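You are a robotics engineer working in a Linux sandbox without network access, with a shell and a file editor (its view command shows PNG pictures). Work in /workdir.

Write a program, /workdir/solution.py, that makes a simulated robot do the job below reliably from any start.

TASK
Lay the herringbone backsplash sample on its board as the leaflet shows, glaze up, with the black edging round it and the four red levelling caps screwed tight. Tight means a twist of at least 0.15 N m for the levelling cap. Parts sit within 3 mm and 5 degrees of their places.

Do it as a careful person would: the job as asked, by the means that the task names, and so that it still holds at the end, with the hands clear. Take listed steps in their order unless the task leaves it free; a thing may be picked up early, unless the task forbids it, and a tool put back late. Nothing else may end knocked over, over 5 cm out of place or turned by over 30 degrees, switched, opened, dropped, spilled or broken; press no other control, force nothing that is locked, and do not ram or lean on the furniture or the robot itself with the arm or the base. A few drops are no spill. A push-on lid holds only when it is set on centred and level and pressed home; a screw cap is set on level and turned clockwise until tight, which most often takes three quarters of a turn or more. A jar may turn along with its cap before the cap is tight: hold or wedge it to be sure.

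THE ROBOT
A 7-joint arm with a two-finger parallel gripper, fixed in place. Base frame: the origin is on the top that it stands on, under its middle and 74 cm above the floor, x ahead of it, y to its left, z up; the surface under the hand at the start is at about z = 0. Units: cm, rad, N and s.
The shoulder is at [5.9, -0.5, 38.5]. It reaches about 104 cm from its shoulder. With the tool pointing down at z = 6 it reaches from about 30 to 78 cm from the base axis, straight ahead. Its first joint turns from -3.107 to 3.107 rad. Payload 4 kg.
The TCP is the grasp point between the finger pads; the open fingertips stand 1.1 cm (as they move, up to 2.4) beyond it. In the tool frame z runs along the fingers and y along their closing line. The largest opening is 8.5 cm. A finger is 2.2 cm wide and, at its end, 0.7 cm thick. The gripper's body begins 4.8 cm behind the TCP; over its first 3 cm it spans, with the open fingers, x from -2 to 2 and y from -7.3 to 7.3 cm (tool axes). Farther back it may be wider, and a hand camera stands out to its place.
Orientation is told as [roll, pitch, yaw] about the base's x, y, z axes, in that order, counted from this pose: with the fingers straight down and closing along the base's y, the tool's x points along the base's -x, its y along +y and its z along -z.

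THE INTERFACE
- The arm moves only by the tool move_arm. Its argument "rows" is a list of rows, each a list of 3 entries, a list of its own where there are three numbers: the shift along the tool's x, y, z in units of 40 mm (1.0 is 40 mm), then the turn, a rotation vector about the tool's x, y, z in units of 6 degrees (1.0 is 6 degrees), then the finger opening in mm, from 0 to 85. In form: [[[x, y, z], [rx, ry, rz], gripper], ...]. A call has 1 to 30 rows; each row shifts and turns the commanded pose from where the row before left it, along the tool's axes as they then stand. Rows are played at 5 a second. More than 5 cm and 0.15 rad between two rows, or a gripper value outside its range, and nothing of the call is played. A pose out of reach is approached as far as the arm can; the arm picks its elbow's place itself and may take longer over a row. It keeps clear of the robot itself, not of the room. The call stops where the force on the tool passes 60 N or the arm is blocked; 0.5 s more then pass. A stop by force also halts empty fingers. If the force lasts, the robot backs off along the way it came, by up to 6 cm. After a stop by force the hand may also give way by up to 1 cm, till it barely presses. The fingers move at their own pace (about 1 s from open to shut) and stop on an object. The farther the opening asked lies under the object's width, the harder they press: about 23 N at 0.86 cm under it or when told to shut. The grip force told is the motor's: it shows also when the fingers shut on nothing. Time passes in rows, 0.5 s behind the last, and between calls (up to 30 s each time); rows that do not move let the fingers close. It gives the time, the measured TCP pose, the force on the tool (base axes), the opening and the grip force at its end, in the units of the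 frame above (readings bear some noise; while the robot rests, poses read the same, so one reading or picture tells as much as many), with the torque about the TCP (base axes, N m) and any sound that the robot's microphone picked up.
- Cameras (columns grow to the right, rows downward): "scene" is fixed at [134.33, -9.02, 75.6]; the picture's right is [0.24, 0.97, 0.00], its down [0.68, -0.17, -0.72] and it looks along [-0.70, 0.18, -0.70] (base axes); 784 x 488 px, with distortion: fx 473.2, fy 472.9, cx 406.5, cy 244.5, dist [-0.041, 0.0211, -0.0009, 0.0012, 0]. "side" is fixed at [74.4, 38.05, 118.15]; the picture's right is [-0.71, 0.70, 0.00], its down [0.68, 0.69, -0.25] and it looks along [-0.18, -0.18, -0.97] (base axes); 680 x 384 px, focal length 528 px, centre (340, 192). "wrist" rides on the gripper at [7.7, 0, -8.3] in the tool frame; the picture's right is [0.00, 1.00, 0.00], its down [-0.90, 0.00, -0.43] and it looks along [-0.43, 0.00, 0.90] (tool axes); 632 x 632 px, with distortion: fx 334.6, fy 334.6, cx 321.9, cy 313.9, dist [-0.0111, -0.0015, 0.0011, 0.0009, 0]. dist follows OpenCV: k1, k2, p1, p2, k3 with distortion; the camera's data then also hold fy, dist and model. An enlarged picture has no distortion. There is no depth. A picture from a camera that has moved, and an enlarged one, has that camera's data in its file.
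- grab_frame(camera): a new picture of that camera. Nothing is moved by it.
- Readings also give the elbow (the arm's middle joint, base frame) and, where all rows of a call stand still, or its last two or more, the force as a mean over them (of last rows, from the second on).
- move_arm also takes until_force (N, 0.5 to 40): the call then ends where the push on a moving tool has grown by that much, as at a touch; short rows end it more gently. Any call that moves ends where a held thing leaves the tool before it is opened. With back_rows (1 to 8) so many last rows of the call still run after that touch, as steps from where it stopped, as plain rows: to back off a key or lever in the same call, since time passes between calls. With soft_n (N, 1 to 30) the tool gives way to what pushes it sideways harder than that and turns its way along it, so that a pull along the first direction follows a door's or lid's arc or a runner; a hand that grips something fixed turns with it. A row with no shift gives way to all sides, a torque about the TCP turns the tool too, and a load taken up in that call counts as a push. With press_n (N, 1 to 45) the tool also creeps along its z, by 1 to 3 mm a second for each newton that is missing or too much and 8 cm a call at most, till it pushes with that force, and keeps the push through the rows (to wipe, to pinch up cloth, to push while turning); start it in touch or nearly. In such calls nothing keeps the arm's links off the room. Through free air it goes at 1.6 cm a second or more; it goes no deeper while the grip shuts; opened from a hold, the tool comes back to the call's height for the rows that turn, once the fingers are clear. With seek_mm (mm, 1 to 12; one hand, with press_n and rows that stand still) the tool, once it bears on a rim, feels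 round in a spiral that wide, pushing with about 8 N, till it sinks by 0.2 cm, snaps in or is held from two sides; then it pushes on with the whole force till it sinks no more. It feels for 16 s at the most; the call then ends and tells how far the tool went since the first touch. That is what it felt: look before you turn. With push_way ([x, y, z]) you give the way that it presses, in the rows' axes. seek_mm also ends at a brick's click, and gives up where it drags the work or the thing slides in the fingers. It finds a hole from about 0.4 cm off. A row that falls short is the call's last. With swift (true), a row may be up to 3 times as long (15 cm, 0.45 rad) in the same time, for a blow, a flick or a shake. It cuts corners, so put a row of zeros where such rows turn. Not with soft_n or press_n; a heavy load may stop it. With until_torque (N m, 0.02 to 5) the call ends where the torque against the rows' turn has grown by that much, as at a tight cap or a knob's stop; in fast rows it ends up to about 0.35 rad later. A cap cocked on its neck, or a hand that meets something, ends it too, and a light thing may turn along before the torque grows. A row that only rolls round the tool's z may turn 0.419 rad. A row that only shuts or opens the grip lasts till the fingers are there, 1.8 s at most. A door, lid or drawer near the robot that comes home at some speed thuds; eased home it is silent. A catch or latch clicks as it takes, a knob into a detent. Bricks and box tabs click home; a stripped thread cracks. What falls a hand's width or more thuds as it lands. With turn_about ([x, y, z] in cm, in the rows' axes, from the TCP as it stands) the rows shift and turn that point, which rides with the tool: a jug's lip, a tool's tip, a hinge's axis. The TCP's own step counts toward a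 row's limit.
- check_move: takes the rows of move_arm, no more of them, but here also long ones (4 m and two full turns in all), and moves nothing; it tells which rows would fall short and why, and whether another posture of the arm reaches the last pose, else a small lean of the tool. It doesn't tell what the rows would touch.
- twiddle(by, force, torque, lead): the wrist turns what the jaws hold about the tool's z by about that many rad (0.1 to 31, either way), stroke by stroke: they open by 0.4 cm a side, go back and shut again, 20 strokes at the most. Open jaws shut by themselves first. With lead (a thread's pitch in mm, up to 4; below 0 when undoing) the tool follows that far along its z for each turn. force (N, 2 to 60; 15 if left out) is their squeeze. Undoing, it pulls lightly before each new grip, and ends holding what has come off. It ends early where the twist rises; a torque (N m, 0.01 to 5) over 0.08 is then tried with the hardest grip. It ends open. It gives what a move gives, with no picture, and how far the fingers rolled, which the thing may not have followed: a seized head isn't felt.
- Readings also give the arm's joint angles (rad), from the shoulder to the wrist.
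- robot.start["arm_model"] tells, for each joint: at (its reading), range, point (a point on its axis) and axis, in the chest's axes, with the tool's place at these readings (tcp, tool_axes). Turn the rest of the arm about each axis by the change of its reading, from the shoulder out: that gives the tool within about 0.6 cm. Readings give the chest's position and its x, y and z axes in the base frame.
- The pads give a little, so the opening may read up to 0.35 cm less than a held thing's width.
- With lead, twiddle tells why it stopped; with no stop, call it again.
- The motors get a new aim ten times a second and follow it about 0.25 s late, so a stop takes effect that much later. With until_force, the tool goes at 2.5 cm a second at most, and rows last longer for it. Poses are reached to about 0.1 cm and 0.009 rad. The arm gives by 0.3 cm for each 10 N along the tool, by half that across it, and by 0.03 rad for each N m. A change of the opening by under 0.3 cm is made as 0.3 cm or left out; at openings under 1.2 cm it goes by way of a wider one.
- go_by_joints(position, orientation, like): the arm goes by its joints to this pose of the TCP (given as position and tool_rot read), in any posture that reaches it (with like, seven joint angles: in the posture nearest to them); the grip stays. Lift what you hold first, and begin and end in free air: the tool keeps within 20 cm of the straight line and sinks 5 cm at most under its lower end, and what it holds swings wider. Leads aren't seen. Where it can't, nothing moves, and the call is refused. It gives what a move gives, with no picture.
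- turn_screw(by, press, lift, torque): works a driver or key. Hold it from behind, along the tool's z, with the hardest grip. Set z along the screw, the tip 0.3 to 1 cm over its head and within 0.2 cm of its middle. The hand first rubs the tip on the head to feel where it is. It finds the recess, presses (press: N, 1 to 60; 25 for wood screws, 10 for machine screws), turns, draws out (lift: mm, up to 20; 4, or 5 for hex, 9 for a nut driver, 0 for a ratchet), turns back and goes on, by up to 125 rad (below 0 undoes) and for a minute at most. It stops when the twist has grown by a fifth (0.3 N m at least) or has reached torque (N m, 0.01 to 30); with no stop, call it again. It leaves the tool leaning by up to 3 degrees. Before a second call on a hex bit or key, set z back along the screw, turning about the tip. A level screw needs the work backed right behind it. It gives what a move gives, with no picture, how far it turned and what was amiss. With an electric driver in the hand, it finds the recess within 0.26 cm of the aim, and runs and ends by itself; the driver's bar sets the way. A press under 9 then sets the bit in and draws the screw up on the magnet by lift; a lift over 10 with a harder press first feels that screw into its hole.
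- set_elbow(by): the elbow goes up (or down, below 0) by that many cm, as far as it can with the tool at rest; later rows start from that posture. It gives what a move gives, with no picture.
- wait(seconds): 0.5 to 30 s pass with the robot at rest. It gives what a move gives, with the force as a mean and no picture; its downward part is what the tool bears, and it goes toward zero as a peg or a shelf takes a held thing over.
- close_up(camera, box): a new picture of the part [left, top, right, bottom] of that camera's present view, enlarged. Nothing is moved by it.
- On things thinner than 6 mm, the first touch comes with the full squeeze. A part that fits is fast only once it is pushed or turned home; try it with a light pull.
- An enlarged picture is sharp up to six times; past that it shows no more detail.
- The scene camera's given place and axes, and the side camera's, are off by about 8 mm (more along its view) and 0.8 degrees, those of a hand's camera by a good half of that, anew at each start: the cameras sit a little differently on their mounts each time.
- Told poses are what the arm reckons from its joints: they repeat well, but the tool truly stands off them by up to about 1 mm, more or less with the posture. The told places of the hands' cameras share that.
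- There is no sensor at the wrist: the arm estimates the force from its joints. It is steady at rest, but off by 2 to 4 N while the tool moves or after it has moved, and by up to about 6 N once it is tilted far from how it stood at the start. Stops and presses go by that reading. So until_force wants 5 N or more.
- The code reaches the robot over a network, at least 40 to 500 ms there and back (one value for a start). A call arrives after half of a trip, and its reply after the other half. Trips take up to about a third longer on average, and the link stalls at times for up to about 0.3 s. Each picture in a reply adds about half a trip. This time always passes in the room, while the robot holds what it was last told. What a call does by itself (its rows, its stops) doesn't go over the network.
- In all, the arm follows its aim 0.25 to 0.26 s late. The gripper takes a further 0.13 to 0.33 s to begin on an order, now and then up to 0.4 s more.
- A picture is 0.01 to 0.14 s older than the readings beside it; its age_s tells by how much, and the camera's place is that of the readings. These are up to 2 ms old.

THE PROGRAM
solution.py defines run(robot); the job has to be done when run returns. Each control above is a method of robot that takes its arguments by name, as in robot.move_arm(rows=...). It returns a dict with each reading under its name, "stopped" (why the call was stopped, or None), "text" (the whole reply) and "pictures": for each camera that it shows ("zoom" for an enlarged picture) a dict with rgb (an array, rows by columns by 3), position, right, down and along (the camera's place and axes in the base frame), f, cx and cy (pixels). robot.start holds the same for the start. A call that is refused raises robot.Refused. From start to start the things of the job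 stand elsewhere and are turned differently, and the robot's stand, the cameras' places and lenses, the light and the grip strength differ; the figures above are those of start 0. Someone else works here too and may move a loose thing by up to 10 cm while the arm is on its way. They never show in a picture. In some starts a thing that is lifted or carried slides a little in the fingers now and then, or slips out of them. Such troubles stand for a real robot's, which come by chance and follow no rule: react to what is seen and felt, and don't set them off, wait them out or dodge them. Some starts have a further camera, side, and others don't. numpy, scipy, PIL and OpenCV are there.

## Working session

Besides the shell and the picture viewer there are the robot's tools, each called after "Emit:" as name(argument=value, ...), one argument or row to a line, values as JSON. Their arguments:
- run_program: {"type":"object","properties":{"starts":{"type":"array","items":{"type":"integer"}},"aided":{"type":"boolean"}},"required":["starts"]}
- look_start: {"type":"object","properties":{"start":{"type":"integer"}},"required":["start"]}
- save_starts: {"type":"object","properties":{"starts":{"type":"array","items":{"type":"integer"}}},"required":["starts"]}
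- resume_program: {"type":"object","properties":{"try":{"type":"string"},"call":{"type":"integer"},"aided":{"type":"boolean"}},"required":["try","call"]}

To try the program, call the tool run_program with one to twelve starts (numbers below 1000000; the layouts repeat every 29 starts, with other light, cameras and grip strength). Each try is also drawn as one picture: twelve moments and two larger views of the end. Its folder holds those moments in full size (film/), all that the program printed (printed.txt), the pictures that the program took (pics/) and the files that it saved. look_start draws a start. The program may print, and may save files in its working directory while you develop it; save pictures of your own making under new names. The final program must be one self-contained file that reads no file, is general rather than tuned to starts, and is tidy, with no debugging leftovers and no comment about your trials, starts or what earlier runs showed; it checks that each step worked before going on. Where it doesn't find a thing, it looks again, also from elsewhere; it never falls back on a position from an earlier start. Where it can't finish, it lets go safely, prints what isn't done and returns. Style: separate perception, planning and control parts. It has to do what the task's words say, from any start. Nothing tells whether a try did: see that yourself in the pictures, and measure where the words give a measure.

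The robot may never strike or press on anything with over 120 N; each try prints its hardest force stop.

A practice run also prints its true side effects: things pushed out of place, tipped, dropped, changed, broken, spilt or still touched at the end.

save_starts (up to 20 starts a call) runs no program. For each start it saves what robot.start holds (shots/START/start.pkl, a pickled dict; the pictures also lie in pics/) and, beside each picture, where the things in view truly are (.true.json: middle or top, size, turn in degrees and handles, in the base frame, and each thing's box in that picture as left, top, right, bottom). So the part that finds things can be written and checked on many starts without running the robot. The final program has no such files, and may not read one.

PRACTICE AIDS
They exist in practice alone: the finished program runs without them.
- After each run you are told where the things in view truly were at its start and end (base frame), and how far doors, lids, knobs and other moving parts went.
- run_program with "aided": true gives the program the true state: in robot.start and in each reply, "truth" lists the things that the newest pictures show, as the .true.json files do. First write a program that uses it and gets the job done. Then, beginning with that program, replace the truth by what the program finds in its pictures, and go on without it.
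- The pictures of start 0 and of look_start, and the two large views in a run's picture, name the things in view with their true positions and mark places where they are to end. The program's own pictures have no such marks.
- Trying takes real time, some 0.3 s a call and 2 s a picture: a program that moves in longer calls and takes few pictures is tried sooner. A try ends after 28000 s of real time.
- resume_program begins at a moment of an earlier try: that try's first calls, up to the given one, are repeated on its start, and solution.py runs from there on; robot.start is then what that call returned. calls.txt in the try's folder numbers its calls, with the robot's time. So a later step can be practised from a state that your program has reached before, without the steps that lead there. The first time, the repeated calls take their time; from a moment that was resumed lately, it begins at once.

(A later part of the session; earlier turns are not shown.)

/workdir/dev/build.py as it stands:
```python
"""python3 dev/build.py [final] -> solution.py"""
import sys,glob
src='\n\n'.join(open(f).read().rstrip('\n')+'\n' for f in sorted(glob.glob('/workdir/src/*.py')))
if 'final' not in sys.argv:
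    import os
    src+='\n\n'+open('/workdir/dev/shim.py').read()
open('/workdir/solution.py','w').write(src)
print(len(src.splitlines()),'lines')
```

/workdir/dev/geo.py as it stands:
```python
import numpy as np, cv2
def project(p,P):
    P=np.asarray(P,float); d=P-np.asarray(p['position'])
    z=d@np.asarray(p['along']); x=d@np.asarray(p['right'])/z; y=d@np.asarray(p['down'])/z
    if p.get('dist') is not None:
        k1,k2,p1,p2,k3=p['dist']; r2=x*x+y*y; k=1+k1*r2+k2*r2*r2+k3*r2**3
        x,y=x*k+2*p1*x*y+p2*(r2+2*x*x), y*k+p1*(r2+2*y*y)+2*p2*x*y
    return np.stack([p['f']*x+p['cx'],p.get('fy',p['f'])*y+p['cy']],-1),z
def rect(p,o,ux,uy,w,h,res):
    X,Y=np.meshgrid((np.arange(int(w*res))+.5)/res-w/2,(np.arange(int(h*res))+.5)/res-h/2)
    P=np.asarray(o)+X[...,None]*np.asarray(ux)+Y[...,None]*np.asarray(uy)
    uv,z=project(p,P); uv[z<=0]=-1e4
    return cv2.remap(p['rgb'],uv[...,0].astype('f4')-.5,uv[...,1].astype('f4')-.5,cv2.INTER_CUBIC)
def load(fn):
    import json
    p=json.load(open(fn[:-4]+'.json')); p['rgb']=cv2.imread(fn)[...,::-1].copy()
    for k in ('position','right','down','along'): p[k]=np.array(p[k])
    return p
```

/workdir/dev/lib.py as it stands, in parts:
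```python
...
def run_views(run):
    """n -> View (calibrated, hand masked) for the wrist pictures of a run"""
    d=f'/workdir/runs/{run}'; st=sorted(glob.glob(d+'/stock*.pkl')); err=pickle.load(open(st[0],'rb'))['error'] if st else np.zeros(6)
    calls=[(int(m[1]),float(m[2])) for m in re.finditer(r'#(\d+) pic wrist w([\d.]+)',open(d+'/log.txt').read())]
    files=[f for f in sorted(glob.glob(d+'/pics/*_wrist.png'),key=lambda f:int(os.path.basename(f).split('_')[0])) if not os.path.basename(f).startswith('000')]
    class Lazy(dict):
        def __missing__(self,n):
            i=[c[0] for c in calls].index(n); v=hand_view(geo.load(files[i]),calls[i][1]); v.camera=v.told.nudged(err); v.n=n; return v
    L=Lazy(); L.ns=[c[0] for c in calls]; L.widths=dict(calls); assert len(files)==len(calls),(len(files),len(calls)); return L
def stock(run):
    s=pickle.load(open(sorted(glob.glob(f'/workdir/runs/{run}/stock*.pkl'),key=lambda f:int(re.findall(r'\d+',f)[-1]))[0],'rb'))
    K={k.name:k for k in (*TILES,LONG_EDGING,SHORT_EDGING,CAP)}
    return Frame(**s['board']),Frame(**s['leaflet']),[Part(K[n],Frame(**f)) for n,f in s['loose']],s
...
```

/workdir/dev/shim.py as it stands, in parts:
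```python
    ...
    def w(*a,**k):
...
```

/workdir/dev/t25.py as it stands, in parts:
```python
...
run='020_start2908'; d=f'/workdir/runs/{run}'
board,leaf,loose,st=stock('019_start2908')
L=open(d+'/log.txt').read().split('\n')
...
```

```bash
cd /workdir; python3 dev/brief.py -a 022_start2908; grep -n -E 'DROP|> carry|find_stray|! |= touch' runs/022_start2908/log.txt | cut -c1-220
```

```text
== 022_start2908 t1316 SWEEP 
#19 t566 long edging at (0.0, 11.8): L PUTBACK !#34[staged drop] TRACE#34 stray (75.41 21.91 0.09|131.6 lean0.009) L PUTBACK !#50[staged drop] TRACE#50 stray (52.01 4.99 0.33|12.3 lean0.019) L 0.487 0.107 NUDGE#73 0.497 -0.00 -0.02 
#91 t712 short edging at (-14.4, 0.2): L PUTBACK !#105[staged drop] TRACE#105 stray None stray (44.33 -15.93 2.04|134.4 lean0.020) L PUTBACK !#125[staged drop] TRACE#125 stray (36.54 -20.50 2.87|134.0 lean0.026) L 0.477 0.077 NUDGE#147 0.447 -0.01 -0.05 
#163 t836 short edging at (14.4, 0.2): L PUTBACK !#182[staged drop] TRACE#182 stray (65.75 5.02 0.17|133.8 lean0.023) L -0.12 -0.10 
#207 t918 cap at (-8.1, 5.4): L twNone tw6.21 twNone tw0.01 -0.01 DOUBT(view233 levelling cap(37.47 -14.31 2.60) DOUBT(view235 levelling cap(37.47 -14.31 2.60) 0.017 
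#238 t1085 cap at (8.1, 5.4): L !#252[the part met something above its goal] PUTBACK !#257[the part met something above its goal] TRACE#257 stray (69.64 7.13 0.01|5.2 lean0.018) L twNone tw6.12 twNone tw0.01 -0.01 DOUBT(view285 levelling cap(37.49 -14.30 2.60) DOUBT(view287 levelling cap(37.49 -14.30 2.60) -0.01
42: > carry  LAY long edging(75.47 21.79 0.00|131.7) hold<2.10 -0.00 2.77 h-3.14 p-0.00 r0.00> o2.8 -> (38.33 -4.01 1.60|-135.4) c5.2
51:  DROP at <74.07 23.52 6.79 h-0.84 p-0.00 r0.00>
56: ! carry staged drop
63:  = find_stray  -> (75.41 21.91 0.09|131.6 lean0.009) 
67: > carry  LAY long edging(75.42 21.87 0.00|131.5) hold<2.10 -0.00 2.77 h-3.14 p-0.00 r0.00> o2.8 -> (38.33 -4.01 1.60|-135.4) c5.2
77:  DROP at <49.91 4.71 7.93 h0.21 p-0.00 r0.00>
82: ! carry staged drop
90:  = find_stray  -> (52.01 4.99 0.33|12.3 lean0.019) 
93: > carry  LAY long edging(52.01 4.99 0.33|12.3 lean0.019)* hold<9.09 0.00 2.77 h0.00 p-0.00 r0.00> o2.8 -> (38.33 -4.01 1.60|44.6) c14.5
115:   = touch -> 0.487 
120:   = touch -> 0.107 
126:    = touch -> 0.497 
145:   = touch -> -0.003 
150:   = touch -> -0.023 
161: > carry  LAY short edging(76.42 9.94 0.00|136.4) hold<0.00 0.00 2.77 h-3.14 p-0.00 r0.00> o2.4 -> (36.08 -22.15 1.60|134.6) c2.3
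170:  DROP at <44.20 -15.80 8.03 h-0.79 p0.00 r-0.01>
175: ! carry staged drop
182:  = find_stray  -> None 
188:  = find_stray  -> (44.33 -15.93 2.04|134.4 lean0.020) 
191: > carry  LAY short edging(44.33 -15.93 2.04|134.4 lean0.020)* hold<-2.10 0.00 2.97 h3.14 p-0.00 r0.00> o2.8 -> (36.08 -22.15 1.60|134.6) c7.8
200:  DROP at <37.97 -22.14 8.01 h-0.79 p0.00 r0.00>
205: ! carry staged drop
212:  = find_stray  -> (36.54 -20.50 2.87|134.0 lean0.026) 
215: > carry  LAY short edging(36.54 -20.50 2.87|134.0 lean0.026)* hold<0.00 0.00 2.77 h-3.14 p-0.00 r0.00> o2.8 -> (36.08 -22.15 1.60|134.6) c0.5
237:   = touch -> 0.477 
242:   = touch -> 0.077 
248:    = touch -> 0.447 
264:   = touch -> -0.013 
269:   = touch -> -0.053 
287: > carry  LAY short edging(76.84 14.22 0.00|134.5) hold<0.00 0.00 2.77 h-3.14 p-0.00 r0.00> o2.8 -> (56.51 -2.01 1.60|134.6) c1.7
296:  DROP at <66.55 6.05 7.96 h-0.80 p-0.00 r0.00>
301: ! carry staged drop
308:  = find_stray  -> (65.75 5.02 0.17|133.8 lean0.023) 
311: > carry  LAY short edging(65.75 5.02 0.17|133.8 lean0.023)* hold<0.00 0.00 2.77 h-3.14 p-0.00 r0.00> o2.1 -> (56.51 -2.01 1.60|134.6) c3.7
333:   = touch -> -0.123 
338:   = touch -> -0.103 
383: > carry  LAY levelling cap(75.64 -1.20 -0.00|0.0) hold<0.00 0.00 3.32 h0.00 p-0.00 r0.00> o4.0 -> (36.95 -14.14 2.60|-15.4) c0.1
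415:   = touch -> -0.013 
439:  = touch -> 0.017 
450: > carry  LAY levelling cap(69.59 7.04 -0.00|0.0) hold<0.00 0.00 3.32 h0.00 p-0.00 r0.00> o4.0 -> (48.46 -2.78 2.60|-15.3) c0.3
467:  ! set_down the part met something above its goal
474: ! carry the part met something above its goal
482:  = find_stray  -> (69.64 7.13 0.01|5.2 lean0.018) 
486: > carry  LAY levelling cap(69.62 7.12 -0.00|5.2) hold<0.00 0.00 3.32 h0.00 p-0.00 r0.00> o4.0 -> (48.46 -2.78 2.60|-15.3) c0.2
517:   = touch -> -0.013 
541:  = touch -> -0.013 
```

```bash
cd /workdir && sed -n 300,335p runs/022_start2908/log.txt | cut -c1-160; echo; for r in runs/019* runs/018*; do grep -h -A7 'carry  LAY.*edging' $r/log.txt | grep -o 'w1\.[0-9]*' | head -8 | tr '\n' ' '; echo; done; grep -h -A45 'carry  LAY.*edging' runs/01[789]*/log.txt | grep '= touch' | awk '{print $4}' | sort -n | head -12 | tr '\n' ' '; ls runs/022_start2908/pics | tail -3
```

```text
   #182 move_ t873 <66.61 6.08 10.44 h-0.80 p-0.00 r0.00> F[1.3, 2.5, 1.3] M0.10 w2.21 q3 -0.05 q7 -0.93  
 ! carry staged drop
 > trace  short edging(66.61 6.08 1.60|0.0)* <66.68 6.11 10.37 h-0.79 p-0.00 r-0.00>
  #183 move_ t876 <67.68 4.91 24.21 h-0.80 p-0.00 r0.00> F[0.7, 0.5, -1.4] M0.15 w2.21 q3 -0.08 q7 -0.91  
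  #184 move_ t878 <67.66 4.92 24.32 h-0.80 p-0.00 r0.00> F[0.3, 0.9, -1.3] M0.14 w8.51 q3 -0.08 q7 -0.91  
  #185 pic wrist w8.51
  #186 move_ t882 <68.05 6.70 24.16 h0.41 p-0.00 r-0.00> F[-0.6, 0.6, 1.1] M0.15 w8.51 q3 -0.33 q7 0.15  
  #187 pic wrist w8.51
  = find_stray  -> (65.75 5.02 0.17|133.8 lean0.023) 
 = trace -> True 
 = next_move  -> LAY short edging(65.75 5.02 0.17|133.8 lean0.023)* hold<0.00 0.00 2.77 h-3.14 p-0.00 r0.00> o2.1 -> (56.51 -2.01 1.60|134.6) c3.7 
 > carry  LAY short edging(65.75 5.02 0.17|133.8 lean0.023)* hold<0.00 0.00 2.77 h-3.14 p-0.00 r0.00> o2.1 -> (56.51 -2.01 1.60|134.6) c3.7
  > pick  LAY short edging(65.75 5.02 0.17|133.8 lean0.023)* hold<0.00 0.00 2.77 h-3.14 p-0.00 r0.00> o2.1 -> (56.51 -2.01 1.60|134.6) c3.7
   #188 move_ t885 <65.78 5.02 8.13 h-0.81 p-0.03 r-0.00> F[0.8, 0.8, -1.5] M0.29 w8.51 q3 -0.05 q7 -0.90  
   #189 move_ t888 <65.79 5.01 8.18 h-0.81 p-0.03 r-0.00> F[0.7, 0.7, -1.5] M0.29 w2.13 q3 -0.05 q7 -0.90  
   #190 move_ t890 <65.79 5.01 2.94 h-0.81 p-0.03 r-0.00> F[-1.1, 2.0, 0.2] M0.15 w2.13 q3 -0.04 q7 -0.90  
   #191 move_ t892 <65.79 5.01 2.96 h-0.81 p-0.03 r-0.00> F[-0.9, 1.9, 0.3] M0.14 w1.48 q3 -0.04 q7 -0.90  
  > hover  LAY short edging(65.75 5.02 0.17|133.8 lean0.023)* hold<0.00 0.00 2.77 h-3.14 p-0.00 r0.00> o2.1 -> (56.51 -2.01 1.60|134.6) c3.7
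   #192 move_ t894 <65.75 5.02 8.09 h-0.81 p-0.03 r-0.00> F[-1.7, 1.5, -1.6] M0.08 w1.48 q3 -0.04 q7 -0.90  
   #193 move_ t896 <56.48 -1.95 7.90 h-0.79 p-0.00 r-0.01> F[-1.6, 2.1, -1.9] M0.06 w1.48 q3 -0.04 q7 -0.79  
   #194 pic wrist w1.48
    = fit_board view194 (46.52 -12.31 0.00|44.6) 0.500 -> Fit(46.52 -12.31 0.00|44.6) s0.00/0.00 
   = board_is_at  -> True 
  > set_down  LAY short edging(65.75 5.02 0.17|133.8 lean0.023)* hold<0.00 0.00 2.77 h-3.14 p-0.00 r0.00> o2.1 -> (56.51 -2.01 1.60|134.6) c3.7
   #195 move_ t897 <56.53 -2.08 7.53 h-0.80 p-0.00 r0.00> F[0.5, 1.3, -0.9] M0.26 w1.48 q3 -0.04 q7 -0.80  
   #196 move_ t899 <56.56 -2.09 5.12 h-0.80 p-0.00 r0.00> F[0.8, 0.3, -1.9] M0.15 w1.48 q3 -0.03 q7 -0.80  
   #197 move_ t900 <56.55 -2.09 5.12 h-0.80 p0.00 r0.00> F[0.4, 0.7, -1.3] M0.16 w2.21 q3 -0.03 q7 -0.80  
  > check  short edging(56.51 -2.01 1.60|134.6) short edging at (14.4, 0.2) on the board
   > touch  short edging(56.51 -2.01 1.60|134.6) short edging at (14.4, 0.2) on the board -0.330
    #198 move_ t902 <56.47 -2.07 7.55 h-0.80 p0.00 r0.00> F[-0.1, 3.6, -0.7] M-0.02 w2.21 q3 -0.06 q7 -0.82  
    #199 move_ t903 <61.49 -7.16 7.52 h-0.80 p-0.00 r0.00> F[-0.6, 3.0, -0.5] M0.22 w2.21 q3 -0.07 q7 -0.73  
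    #200 move_ t904 <61.47 -7.16 7.53 h-0.80 p-0.00 r0.00> F[-1.3, 3.4, -0.2] M0.21 w0.00 q3 -0.07 q7 -0.73  
    #201 move_ t907 <61.60 -7.13 5.37 h-0.80 p-0.00 r0.00> F[-1.1, 2.6, -1.2] M0.14 w0.00 q3 -0.06 q7 -0.73 stopped in row 10: the force on the tool changed by 
   = touch -> -0.123 
   > touch  short edging(56.51 -2.01 1.60|134.6) short edging at (14.4, 0.2) on the board 0.330
    #202 move_ t908 <61.52 -7.10 7.45 h-0.80 p-0.00 r0.00> F[-2.2, 0.7, -1.9] M0.05 w0.00 q3 -0.06 q7 -0.72  

w1.40 w1.40 w1.40 w1.40 w1.40 w1.40 
w1.41 w1.41 w1.41 w1.41 w1.41 w1.41 
w1.41 w1.41 w1.41 w1.41 w1.41 w1.41 
w1.40 w1.40 w1.40 w1.40 w1.40 w1.40 
w1.41 w1.41 w1.41 w1.41 w1.41 w1.41 
w1.40 w1.40 w1.40 w1.40 w1.40 w1.40 
w1.41 w1.41 w1.41 w1.41 w1.41 w1.41 
w1.40 w1.40 w1.40 w1.40 w1.40 w1.40 
w1.40 w1.40 w1.40 w1.40 w1.40 w1.40 
w1.39 w1.39 w1.39 w1.39 w1.39 w1.39 
w1.40 w1.40 w1.40 w1.40 w1.40 w1.40 
w1.39 w1.39 w1.39 w1.39 w1.39 w1.39 
-0.123 -0.123 -0.123 -0.113 -0.103 -0.103 -0.083 -0.083 -0.073 -0.073 -0.073 -0.053 640_wrist.png
648_wrist.json
648_wrist.png
```

```bash
cd /workdir/dev && cat > t26.py <<'E'
from lib import *
run='022_start2908'; d=f'/workdir/runs/{run}'
board,leaf,loose,st=stock('019_start2908')
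L=open(d+'/log.txt').read()
calls=[(int(m[1]),float(m[2])) for m in re.finditer(r'#(\d+) pic wrist w([\d.]+)',L)]
files=sorted(glob.glob(d+'/pics/*_wrist.png'),key=lambda f:int(os.path.basename(f).split('_')[0]))[-len(calls):]
ns=[c[0] for c in calls]; print([n for n in ns if 160<n<210])
ims=[cv2.imread(files[ns.index(n)]) for n in [n for n in ns if 160<n<210] [1:2]+[n for n in ns if 182<n<190]+[n for n in ns if 204<n<209][:1]]
ims=[(255*(i/255.)**0.6).astype(np.uint8) for i in ims[:4]]
cv2.imwrite('/workdir/pics/edg.png',np.vstack([np.hstack(ims[:2]),np.hstack(ims[2:4])]))
E
python3 t26.py
```

```text
[170, 172, 185, 187, 194, 208]
```

View /workdir/pics/edg.png

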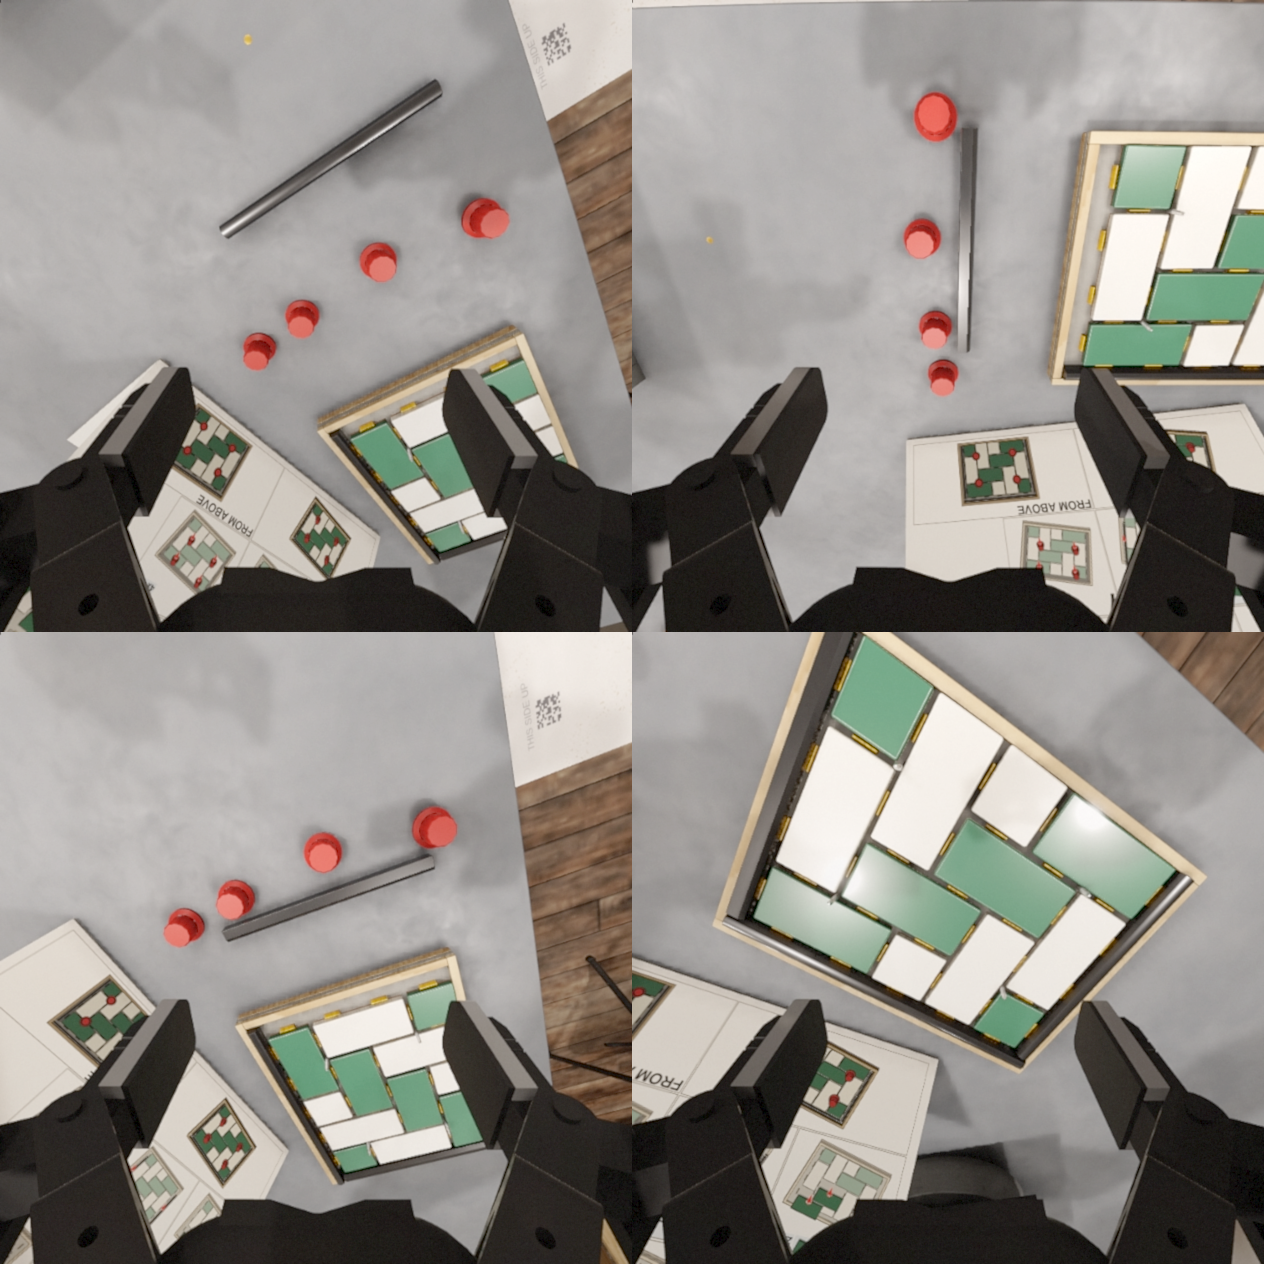

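```bash
cd /workdir && rm dev/extra.py
python3 dev/build.py
```

```text
2300 lines
```

Emit:
run_program(
  starts=[2913,2914,2915,2916,2917,2918,2919,2920],
)

```text
start 2913: the program ran to its end; ended at 1377 s after 505 calls; force stops 0; side effects: none; picture: runs/023_start2913/film.png
truly, at the start (base frame, cm): tile sample board middle [50.0, 3.6, 2.1], turned 86.0 degrees; white half tile middle [68.6, 2.8, 0.5], turned -121.0 degrees; white tile middle [64.2, -24.0, 0.5], turned 97.0 degrees; white tile middle [65.2, -39.9, 0.5], turned -76.0 degrees; white tile middle [56.8, -20.7, 0.5], turned 92.0 degrees; white tile middle [54.2, -36.8, 0.5], turned 107.0 degrees; white half tile middle [57.0, 27.2, 0.5], turned 16.0 degrees; green tile middle [46.9, -21.7, 0.5], turned 84.0 degrees; green half tile middle [44.5, 29.9, 0.5], turned 118.0 degrees; green tile middle [45.2, -34.7, 0.5], turned 88.0 degrees; green tile middle [36.4, -21.6, 0.5], turned -166.0 degrees; green half tile middle [35.5, 59.6, 0.5], turned 163.0 degrees; green tile middle [35.3, -43.9, 0.5], turned 69.0 degrees; short black edging middle [52.0, 40.3, 0.8], turned 90.0 degrees; short black edging middle [67.1, 33.6, 0.8], turned 170.0 degrees; long black edging middle [52.0, 49.3, 0.8], turned 90.0 degrees
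truly, at the end (base frame, cm): tile sample board middle [50.0, 3.6, 2.1], turned 86.0 degrees; white half tile middle [42.9, 4.1, 2.1], turned -93.0 degrees; white tile middle [45.2, -1.5, 2.1], turned 175.0 degrees; white tile middle [56.7, 8.5, 2.1], turned -4.0 degrees; white tile middle [51.8, 14.4, 2.1], turned 176.0 degrees; white tile middle [50.2, -7.2, 2.1], turned 176.0 degrees; white half tile middle [59.0, 3.0, 2.1], turned -4.0 degrees; green tile middle [43.5, 12.3, 2.1], turned -94.0 degrees; green half tile middle [59.8, 13.7, 2.1], turned 86.0 degrees; green tile middle [53.5, 0.7, 2.1], turned -95.0 degrees; green tile middle [58.4, -5.2, 2.1], turned 86.0 degrees; green half tile middle [42.1, -6.6, 2.1], turned 176.0 degrees; green tile middle [48.4, 6.4, 2.1], turned -95.0 degrees; short black edging middle [49.8, -10.9, 2.4], turned 86.0 degrees; short black edging middle [51.8, 18.0, 2.4], turned 86.0 degrees; long black edging middle [39.2, 4.4, 2.4], turned 176.0 degrees

start 2914: the program ran to its end; ended at 1335 s after 498 calls; force stops 0; side effects: none; picture: runs/023_start2914/film.png
truly, at the start (base frame, cm): tile sample board middle [52.3, 17.8, 2.1], turned 132.0 degrees; white half tile middle [62.6, 33.4, 0.5], turned -140.0 degrees; white tile middle [85.3, 8.1, 0.5], turned -47.0 degrees; white tile middle [97.2, -5.2, 0.5], turned -144.0 degrees; white tile middle [77.5, 4.3, 0.5], turned 148.0 degrees; white tile middle [75.6, -28.0, 0.5], turned 122.0 degrees; white half tile middle [41.7, 38.9, 0.5], turned -176.0 degrees; green tile middle [62.2, -18.4, 0.5], turned 154.0 degrees; green half tile middle [34.7, 31.5, 0.5], turned 125.0 degrees; green tile middle [89.7, -21.0, 0.5], turned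 52.0 degrees; green tile middle [66.5, -0.6, 0.5], turned 46.0 degrees; green half tile middle [30.4, 25.9, 0.5], turned 141.0 degrees; green tile middle [74.0, -11.0, 0.5], turned 93.0 degrees; short black edging middle [29.0, 43.0, 0.8], turned 130.0 degrees; short black edging middle [21.6, 49.1, 0.8], turned 125.0 degrees; long black edging middle [18.7, 60.8, 0.8], turned 133.0 degrees
truly, at the end (base frame, cm): tile sample board middle [52.3, 17.8, 2.1], turned 132.0 degrees; white half tile middle [59.0, 23.9, 2.1], turned -138.0 degrees; white tile middle [52.7, 10.9, 2.1], turned 43.0 degrees; white tile middle [45.7, 26.4, 2.1], turned -137.0 degrees; white tile middle [60.3, 10.4, 2.1], turned -138.0 degrees; white tile middle [53.4, 26.0, 2.1], turned -138.0 degrees; white half tile middle [47.0, 13.0, 2.1], turned -139.0 degrees; green tile middle [64.5, 17.9, 2.1], turned 132.0 degrees; green half tile middle [51.8, 31.9, 2.1], turned 133.0 degrees; green tile middle [41.6, 19.0, 2.1], turned -47.0 degrees; green tile middle [56.9, 18.3, 2.1], turned -48.0 degrees; green half tile middle [54.3, 5.0, 2.1], turned 132.0 degrees; green tile middle [49.3, 18.6, 2.1], turned 133.0 degrees; short black edging middle [43.0, 28.9, 2.3], turned -48.0 degrees; short black edging middle [62.6, 7.5, 2.4], turned 132.0 degrees; long black edging middle [44.3, 10.5, 2.4], turned 42.0 degrees

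start 2915: the program ran to its end; ended at 1230 s after 471 calls; force stops 0; side effects: none; picture: runs/023_start2915/film.png
truly, at the start (base frame, cm): tile sample board middle [53.8, 18.4, 2.1], turned 135.0 degrees; white half tile middle [45.5, 51.1, 0.5], turned 69.0 degrees; white tile middle [86.9, 8.9, 0.5], turned -37.0 degrees; white tile middle [97.7, -5.0, 0.5], turned -47.0 degrees; white tile middle [78.0, -0.1, 0.5], turned 139.0 degrees; white tile middle [94.0, -13.8, 0.5], turned 116.0 degrees; white half tile middle [42.9, 38.0, 0.5], turned 140.0 degrees; green tile middle [69.5, -1.9, 0.5], turned 133.0 degrees; green half tile middle [37.1, 34.0, 0.5], turned 126.0 degrees; green tile middle [81.3, -18.2, 0.5], turned -118.0 degrees; green tile middle [66.6, -8.7, 0.5], turned 133.0 degrees; green half tile middle [29.6, 27.2, 0.5], turned 121.0 degrees; green tile middle [71.0, -28.6, 0.5], turned 119.0 degrees; short black edging middle [26.9, 44.2, 0.8], turned 130.0 degrees; short black edging middle [14.5, 56.4, 0.8], turned 128.0 degrees; long black edging middle [18.7, 46.7, 0.8], turned 141.0 degrees
truly, at the end (base frame, cm): tile sample board middle [53.8, 18.5, 2.1], turned 135.0 degrees; white half tile middle [48.7, 13.4, 2.1], turned 46.0 degrees; white tile middle [54.5, 26.8, 2.1], turned 45.0 degrees; white tile middle [46.8, 26.8, 2.1], turned 45.0 degrees; white tile middle [62.1, 11.5, 2.1], turned -134.0 degrees; white tile middle [54.4, 11.5, 2.1], turned -134.0 degrees; white half tile middle [60.2, 24.8, 2.1], turned 135.0 degrees; green tile middle [50.7, 19.1, 2.1], turned 136.0 degrees; green half tile middle [52.5, 32.5, 2.1], turned 46.0 degrees; green tile middle [43.0, 19.1, 2.1],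 turned 135.0 degrees; green tile middle [65.9, 19.2, 2.1], turned 135.0 degrees; green half tile middle [56.4, 5.8, 2.1], turned 135.0 degrees; green tile middle [58.2, 19.1, 2.1], turned 135.0 degrees; short black edging middle [64.5, 8.7, 2.4], turned 135.0 degrees; short black edging middle [44.1, 29.2, 2.4], turned 135.0 degrees; long black edging middle [46.2, 10.8, 2.4], turned 45.0 degrees

start 2916: the program ran to its end; ended at 1224 s after 467 calls; force stops 0; side effects: none; picture: runs/023_start2916/film.png
truly, at the start (base frame, cm): tile sample board middle [52.5, 17.7, 2.1], turned -46.0 degrees; white half tile middle [54.1, 43.2, 0.5], turned 151.0 degrees; white tile middle [79.2, 9.6, 0.5], turned 137.0 degrees; white tile middle [94.4, -5.7, 0.5], turned 134.0 degrees; white tile middle [73.5, 4.1, 0.5], turned 140.0 degrees; white tile middle [82.7, -4.3, 0.5], turned 130.0 degrees; white half tile middle [37.2, 56.7, 0.5], turned 39.0 degrees; green tile middle [70.3, -3.2, 0.5], turned 136.0 degrees; green half tile middle [37.4, 32.6, 0.5], turned 140.0 degrees; green tile middle [77.6, -17.7, 0.5], turned -90.0 degrees; green tile middle [64.0, -6.7, 0.5], turned 133.0 degrees; green half tile middle [28.0, 27.6, 0.5], turned 138.0 degrees; green tile middle [65.5, -22.6, 0.5], turned 102.0 degrees; short black edging middle [27.1, 42.6, 0.8], turned 140.0 degrees; short black edging middle [21.8, 45.8, 0.8], turned 140.0 degrees; long black edging middle [23.2, 53.1, 0.8], turned 134.0 degrees
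truly, at the end (base frame, cm): tile sample board middle [52.5, 17.7, 2.1], turned -46.0 degrees; white half tile middle [46.0, 11.4, 2.1], turned 135.0 degrees; white tile middle [51.7, 9.4, 2.1], turned 44.0 degrees; white tile middle [59.3, 9.3, 2.1], turned -135.0 degrees; white tile middle [44.3, 24.8, 2.1], turned -135.0 degrees; white tile middle [51.9, 24.6, 2.1], turned -136.0 degrees; white half tile middle [57.7, 22.6, 2.1], turned 44.0 degrees; green tile middle [48.0, 17.1, 2.1], turned 134.0 degrees; green half tile middle [50.1, 30.4, 2.1], turned 134.0 degrees; green tile middle [63.2, 16.8, 2.1], turned -47.0 degrees; green tile middle [40.3, 17.2, 2.1], turned 134.0 degrees; green half tile middle [53.5, 3.7, 2.1], turned 133.0 degrees; green tile middle [55.6, 17.0, 2.1], turned 135.0 degrees; short black edging middle [42.0, 27.7, 2.4], turned 134.0 degrees; short black edging middle [62.1, 6.9, 2.4], turned 134.0 degrees; long black edging middle [60.3, 25.3, 2.4], turned 44.0 degrees

start 2917: the program ran to its end; ended at 1502 s after 528 calls; force stops 0; side effects: none; picture: runs/023_start2917/film.png
truly, at the start (base frame, cm): tile sample board middle [54.9, 17.4, 2.1], turned 135.0 degrees; white half tile middle [47.3, 42.0, 0.5], turned 139.0 degrees; white tile middle [82.7, 10.0, 0.5], turned 81.0 degrees; white tile middle [89.8, -0.2, 0.5], turned 157.0 degrees; white tile middle [75.4, 1.9, 0.5], turned 137.0 degrees; white tile middle [90.1, -17.9, 0.5], turned 128.0 degrees; white half tile middle [38.8, 30.9, 0.5], turned -42.0 degrees; green tile middle [69.7, -2.6, 0.5], turned 138.0 degrees; green half tile middle [58.9, 37.4, 0.5], turned -122.0 degrees; green tile middle [75.2, -15.1, 0.5], turned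 144.0 degrees; green tile middle [62.3, -8.2, 0.5], turned 138.0 degrees; green half tile middle [21.9, 22.6, 0.5], turned 94.0 degrees; green tile middle [64.6, -23.6, 0.5], turned -145.0 degrees; short black edging middle [27.2, 39.4, 0.8], turned 141.0 degrees; short black edging middle [6.8, 45.9, 0.8], turned -56.0 degrees; long black edging middle [21.2, 45.0, 0.8], turned 140.0 degrees
truly, at the end (base frame, cm): tile sample board middle [55.0, 17.4, 2.1], turned 135.0 degrees; white half tile middle [61.4, 23.8, 2.1], turned 135.0 degrees; white tile middle [55.6, 25.7, 2.1], turned 45.0 degrees; white tile middle [55.6, 10.4, 2.1], turned -135.0 degrees; white tile middle [63.3, 10.4, 2.1], turned -135.0 degrees; white tile middle [48.0, 25.7, 2.1], turned -135.0 degrees; white half tile middle [50.0, 12.3, 2.1], turned -46.0 degrees; green tile middle [59.5, 18.0, 2.1], turned 135.0 degrees; green half tile middle [53.7, 31.4, 2.1], turned -135.0 degrees; green tile middle [67.1, 18.0, 2.1], turned 134.0 degrees; green tile middle [44.1, 18.0, 2.1], turned 135.0 degrees; green half tile middle [57.6, 4.6, 2.1], turned 135.0 degrees; green tile middle [51.9, 18.0, 2.1], turned 135.0 degrees; short black edging middle [65.7, 7.6, 2.3], turned -43.0 degrees; short black edging middle [45.3, 28.1, 2.4], turned -45.0 degrees; long black edging middle [47.3, 9.7, 2.4], turned 45.0 degrees

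start 2918: the program ran to its end; ended at 1272 s after 476 calls; force stops 0; side effects: none; picture: runs/023_start2918/film.png
truly, at the start (base frame, cm): tile sample board middle [54.5, 17.0, 2.1], turned 137.0 degrees; white half tile middle [69.2, 27.5, 0.5], turned -151.0 degrees; white tile middle [82.5, 9.9, 0.5], turned 134.0 degrees; white tile middle [93.2, -0.2, 0.5], turned 122.0 degrees; white tile middle [76.0, 4.5, 0.5], turned 136.0 degrees; white tile middle [84.3, -4.9, 0.5], turned 150.0 degrees; white half tile middle [48.8, 44.2, 0.5], turned 0.0 degrees; green tile middle [65.8, -6.0, 0.5], turned 119.0 degrees; green half tile middle [41.0, 37.6, 0.5], turned -57.0 degrees; green tile middle [78.6, -11.6, 0.5], turned 129.0 degrees; green tile middle [56.4, -19.7, 0.5], turned -46.0 degrees; green half tile middle [32.5, 29.7, 0.5], turned 158.0 degrees; green tile middle [70.7, -23.4, 0.5], turned 29.0 degrees; short black edging middle [29.5, 44.1, 0.8], turned 135.0 degrees; short black edging middle [27.5, 48.5, 0.8], turned 127.0 degrees; long black edging middle [17.4, 48.4, 0.8], turned 129.0 degrees
truly, at the end (base frame, cm): tile sample board middle [54.5, 17.0, 2.1], turned 137.0 degrees; white half tile middle [60.6, 23.6, 2.1], turned -132.0 degrees; white tile middle [54.8, 25.3, 2.1], turned -133.0 degrees; white tile middle [47.3, 25.1, 2.1], turned -133.0 degrees; white tile middle [63.1, 10.3, 2.1], turned -133.0 degrees; white tile middle [55.4, 10.0, 2.1], turned -133.0 degrees; white half tile middle [49.6, 11.7, 2.1], turned 48.0 degrees; green tile middle [51.3, 17.6, 2.1], turned 137.0 degrees; green half tile middle [52.8, 31.0, 2.1], turned -43.0 degrees; green tile middle [43.7, 17.3, 2.1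], turned 137.0 degrees; green tile middle [66.6, 18.1, 2.1], turned -44.0 degrees; green half tile middle [57.5, 4.4, 2.1], turned 139.0 degrees; green tile middle [58.9, 17.8, 2.1], turned -43.0 degrees; short black edging middle [65.5, 7.7, 2.4], turned 137.0 degrees; short black edging middle [44.4, 27.4, 2.4], turned 137.0 degrees; long black edging middle [47.1, 9.1, 2.4], turned 47.0 degrees

start 2919: the program ran to its end; ended at 1536 s after 475 calls; force stops 0; side effects: none; picture: runs/023_start2919/film.png
truly, at the start (base frame, cm): tile sample board middle [45.3, 24.6, 2.1], turned 136.0 degrees; white half tile middle [22.5, 32.7, 0.5], turned -46.0 degrees; white tile middle [76.5, 18.2, 0.5], turned 138.0 degrees; white tile middle [88.2, -5.7, 0.5], turned -73.0 degrees; white tile middle [71.1, 13.0, 0.5], turned 131.0 degrees; white tile middle [78.2, 2.6, 0.5], turned 137.0 degrees; white half tile middle [57.7, 36.1, 0.5], turned 134.0 degrees; green tile middle [61.7, 2.8, 0.5], turned 137.0 degrees; green half tile middle [3.2, 53.4, 0.5], turned -173.0 degrees; green tile middle [73.7, -8.1, 0.5], turned 9.0 degrees; green tile middle [56.4, -4.9, 0.5], turned -14.0 degrees; green half tile middle [34.3, 44.8, 0.5], turned -156.0 degrees; green tile middle [55.8, -25.6, 0.5], turned 13.0 degrees; short black edging middle [28.2, 55.7, 0.8], turned 136.0 degrees; short black edging middle [21.4, 54.1, 0.8], turned 138.0 degrees; long black edging middle [17.0, 57.7, 0.8], turned 138.0 degrees
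truly, at the end (base frame, cm): tile sample board middle [45.3, 24.7, 2.1], turned 136.0 degrees; white half tile middle [51.6, 31.2, 2.1], turned -44.0 degrees; white tile middle [45.9, 33.0, 2.1], turned -134.0 degrees; white tile middle [38.2, 32.9, 2.1], turned 46.0 degrees; white tile middle [46.1, 17.7, 2.1], turned -134.0 degrees; white tile middle [53.7, 17.9, 2.1], turned -135.0 degrees; white half tile middle [40.3, 19.5, 2.1], turned 136.0 degrees; green tile middle [34.5, 25.2, 2.1], turned 135.0 degrees; green half tile middle [48.1, 12.0, 2.1], turned -134.0 degrees; green tile middle [49.8, 25.4, 2.1], turned -44.0 degrees; green tile middle [57.4, 25.5, 2.1], turned -44.0 degrees; green half tile middle [43.9, 38.7, 2.1], turned -135.0 degrees; green tile middle [42.1, 25.3, 2.1], turned -43.0 degrees; short black edging middle [56.1, 15.0, 2.4], turned 136.0 degrees; short black edging middle [35.4, 35.3, 2.4], turned 136.0 degrees; long black edging middle [37.7, 16.9, 2.4], turned 46.0 degrees

start 2920: the program ran to its end; ended at 1326 s after 506 calls; force stops 0; side effects: none; picture: runs/023_start2920/film.png
truly, at the start (base frame, cm): tile sample board middle [59.5, 15.8, 2.1], turned -137.0 degrees; white half tile middle [48.0, 39.2, 0.5], turned 161.0 degrees; white tile middle [89.9, 2.7, 0.5], turned 139.0 degrees; white tile middle [101.8, -8.7, 0.5], turned 127.0 degrees; white tile middle [79.3, -0.1, 0.5], turned 131.0 degrees; white tile middle [92.3, -13.2, 0.5], turned 133.0 degrees; white half tile middle [36.2, 30.6, 0.5], turned -46.0 degrees; green tile middle [70.8, -4.2, 0.5], turned -39.0 degrees; green half tile middle [44.9, 25.9, 0.5], turned -44.0 degrees; green tile middle [89.9, -26.8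, 0.5], turned 14.0 degrees; green tile middle [65.3, -12.5, 0.5], turned 124.0 degrees; green half tile middle [33.0, 22.0, 0.5], turned -51.0 degrees; green tile middle [61.8, -30.7, 0.5], turned -23.0 degrees; short black edging middle [32.8, 34.6, 0.8], turned 133.0 degrees; short black edging middle [33.4, 40.2, 0.8], turned 135.0 degrees; long black edging middle [29.0, 41.6, 0.8], turned 137.0 degrees
truly, at the end (base frame, cm): tile sample board middle [59.5, 15.8, 2.1], turned -137.0 degrees; white half tile middle [53.3, 22.4, 2.1], turned 133.0 degrees; white tile middle [66.5, 16.3, 2.1], turned 133.0 degrees; white tile middle [51.0, 9.1, 2.1], turned 133.0 degrees; white tile middle [66.7, 23.9, 2.1], turned 133.0 degrees; white tile middle [51.2, 16.7, 2.1], turned 133.0 degrees; white half tile middle [64.4, 10.7, 2.1], turned -46.0 degrees; green tile middle [59.2, 27.9, 2.1], turned 44.0 degrees; green half tile middle [72.3, 18.1, 2.1], turned -47.0 degrees; green tile middle [58.6, 5.1, 2.1], turned 43.0 degrees; green tile middle [58.7, 12.8, 2.1], turned -137.0 degrees; green half tile middle [45.4, 14.9, 2.1], turned -47.0 degrees; green tile middle [59.0, 20.3, 2.1], turned 43.0 degrees; short black edging middle [69.7, 26.2, 2.4], turned 43.0 degrees; short black edging middle [48.5, 6.3, 2.4], turned 43.0 degrees; long black edging middle [67.0, 8.0, 2.4], turned 133.0 degrees
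```

```bash
cd /workdir; cat runs/023*/printed.txt; python3 dev/brief.py $(cd runs; ls -d 023*) | grep -v -E '^#[0-9]+ t[0-9]+ cap at [^:]*: ([SM] )*L twNone tw[0-9.]+ tw[None0-9.]+ tw0\.[0-4][0-9] -?0\.0[0-9]* ?$' | cut -c1-600
```

```text
== 023_start2913 t1376 SWEEP cal [[-0.107, -0.113, 0.328, -0.004, -0.0, 0.002], (51.05 3.51 0.00|85.7), 104] [1.1s] 
#255 t487 long edging at (0.0, 11.8): L 0.287 0.287 NUDGE#277 0.237 0.257 0.267 NUDGE#300 0.257 0.027 0.017 
#316 t599 short edging at (-14.4, 0.2): L 0.277 0.307 NUDGE#337 0.307 0.267 0.277 NUDGE#360 0.287 0.027 0.057 
#477 t1215 cap at (8.1, -5.4): L twNone tw6.31 twNone tw0.48 0.107
== 023_start2914 t1335 SWEEP cal [[-0.295, -0.177, -0.091, 0.001, -0.002, 0.003], (52.91 18.54 -0.00|132.3), 123] [1.1s] 
#286 t516 long edging at (0.0, 11.8): L 0.217 0.077 NUDGE#306 -0.05 -0.02 -0.03 
#319 t575 short edging at (-14.4, 0.2): L SLIP#328 !#328[a move was stopped: stopped in row 5: the held thing left the tool; th] PUTBACK !#329[a move was stopped: stopped in row 5: the held thing left the tool; th] TRACE#329 stray (28.02 44.07 0.11|40.7 lean0.007) L -0.02 -0.02 
== 023_start2915 t1230 SWEEP cal [[0.432, 0.489, 0.029, 0.001, -0.002, 0.006], (54.34 19.08 -0.00|135.0), 156] [1.2s] 
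#71 t138 white half tile at (0.0, -8.1): L !#80[the fingers did not close on the part] {new white half tile(45.48 43.70 0.00)} L -0.04 
== 023_start2916 t1224 SWEEP cal [[0.422, -0.174, 0.656, 0.003, 0.001, -0.004], (51.80 17.11 0.00|-46.0), 193] [1.5s] 
#283 t483 long edging at (0.0, 11.8): L 0.457 0.027 NUDGE#305 0.437 -0.04 -0.05 
== 023_start2917 t1502 SWEEP cal [[-0.671, 0.21, 0.324, 0.009, -0.005, 0.003], (55.65 17.88 0.00|134.8), 122] [1.3s] 
#26 t60 white tile at (-10.8, 0.0): L SLIP#34 !#34[a move was stopped: stopped in row 5: the held thing left the tool; th] PUTBACK !#35[a move was stopped: stopped in row 5: the held thing left the tool; th] TRACE#35 stray (75.49 1.78 0.05|136.7 lean0.017) [4.4s] L !#45[the fingers did not close on the part] {new white tile(81.92 -5.14 0.00)} L -0.00 
#145 t307 white tile at (10.8, 0.0): S L SLIP#170 !#170[the part slipped out] PUTBACK !#171[the part slipped out] TRACE#171 stray (48.04 25.54 1.56|44.9 lean0.015) [3.7s] NUDGE#177 0.007 -0.01 
#188 t400 white half tile at (0.0, 8.1): L SLIP#198 !#198[a move was stopped: stopped in row 8: the held thing left the tool; th] PUTBACK !#199[a move was stopped: stopped in row 8: the held thing left the tool; th] TRACE#199 stray (49.65 11.99 1.93|129.5 lean0.076) [2.4s] NUDGE#203 0.537 0.007 
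#255 t524 green half tile at (10.8, -8.1): L SLIP#268 !#268[the part slipped out] PUTBACK !#269[the part slipped out] TRACE#269 stray (53.94 31.40 2.01|133.9 lean0.128) [3.5s] NUDGE#274 0.517 -0.01 
#367 t739 short edging at (-14.4, 0.2): L SLIP#378 !#378[a move was stopped: stopped in row 5: the held thing left the tool; th] PUTBACK !#379[a move was stopped: stopped in row 5: the held thing left the tool; th] TRACE#379 stray (34.85 33.10 0.15|51.6 lean0.006) L -0.13 -0.14 
== 023_start2918 t1272 SWEEP cal [[-0.2, 0.889, 0.214, 0.002, 0.007, -0.001], (55.06 17.64 -0.00|137.0), 204] [1.3s] 
#169 t314 green tile at (-8.1, -8.1): L SLIP#177 !#177[a move was stopped: stopped in row 5: the held thing left the tool; th] PUTBACK !#178[a move was stopped: stopped in row 5: the held thing left the tool; th] TRACE#178 stray (56.62 -19.89 -0.09|127.2 lean0.023) [2.7s] L 0.047 
== 023_start2919 t1535 SWEEP cal [[-0.629, 0.065, -0.126, -0.002, 0.005, 0.002], (45.85 25.39 -0.00|135.9), 172] [1.2s] 
#224 t433 green tile at (8.1, 8.1): L 0.397 !#242[the part does not sit in its place] TRACE#242 stray (34.39 25.21 1.62|135.4 lean0.084) [6.0s] NUDGE#248 -0.00 0.007 
#281 t546 long edging at (0.0, 11.8): L 0.627 0.097 NUDGE#301 0.537 -0.03 -0.02 
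#387 t857 cap at (8.1, 5.4): L twNone tw6.31 twNone tw0.89 tw0.00 twNone tw0.50 tw0.01 twNone tw0.68 tw0.99 twNone tw0.00 0.017 
#444 t1315 cap at (8.1, -5.4): L twNone tw6.14 twNone tw0.57 tw1.06 twNone tw0.03 0.007
== 023_start2920 t1326 SWEEP cal [[0.516, 0.1, -0.775, -0.003, 0.003, 0.004], (58.85 16.39 -0.00|-136.5), 141] [1.5s] 
#44 t97 white tile at (5.4, -5.4): S !#51[the fingers did not come down on the tile] S L 0.017 
#103 t206 white tile at (-5.4, 5.4): {new white tile(85.91 8.50 0.00)} S L 0.027 
#311 t557 long edging at (0.0, 11.8): L 0.517 0.117 NUDGE#331 0.507 -0.02 0.007 
```

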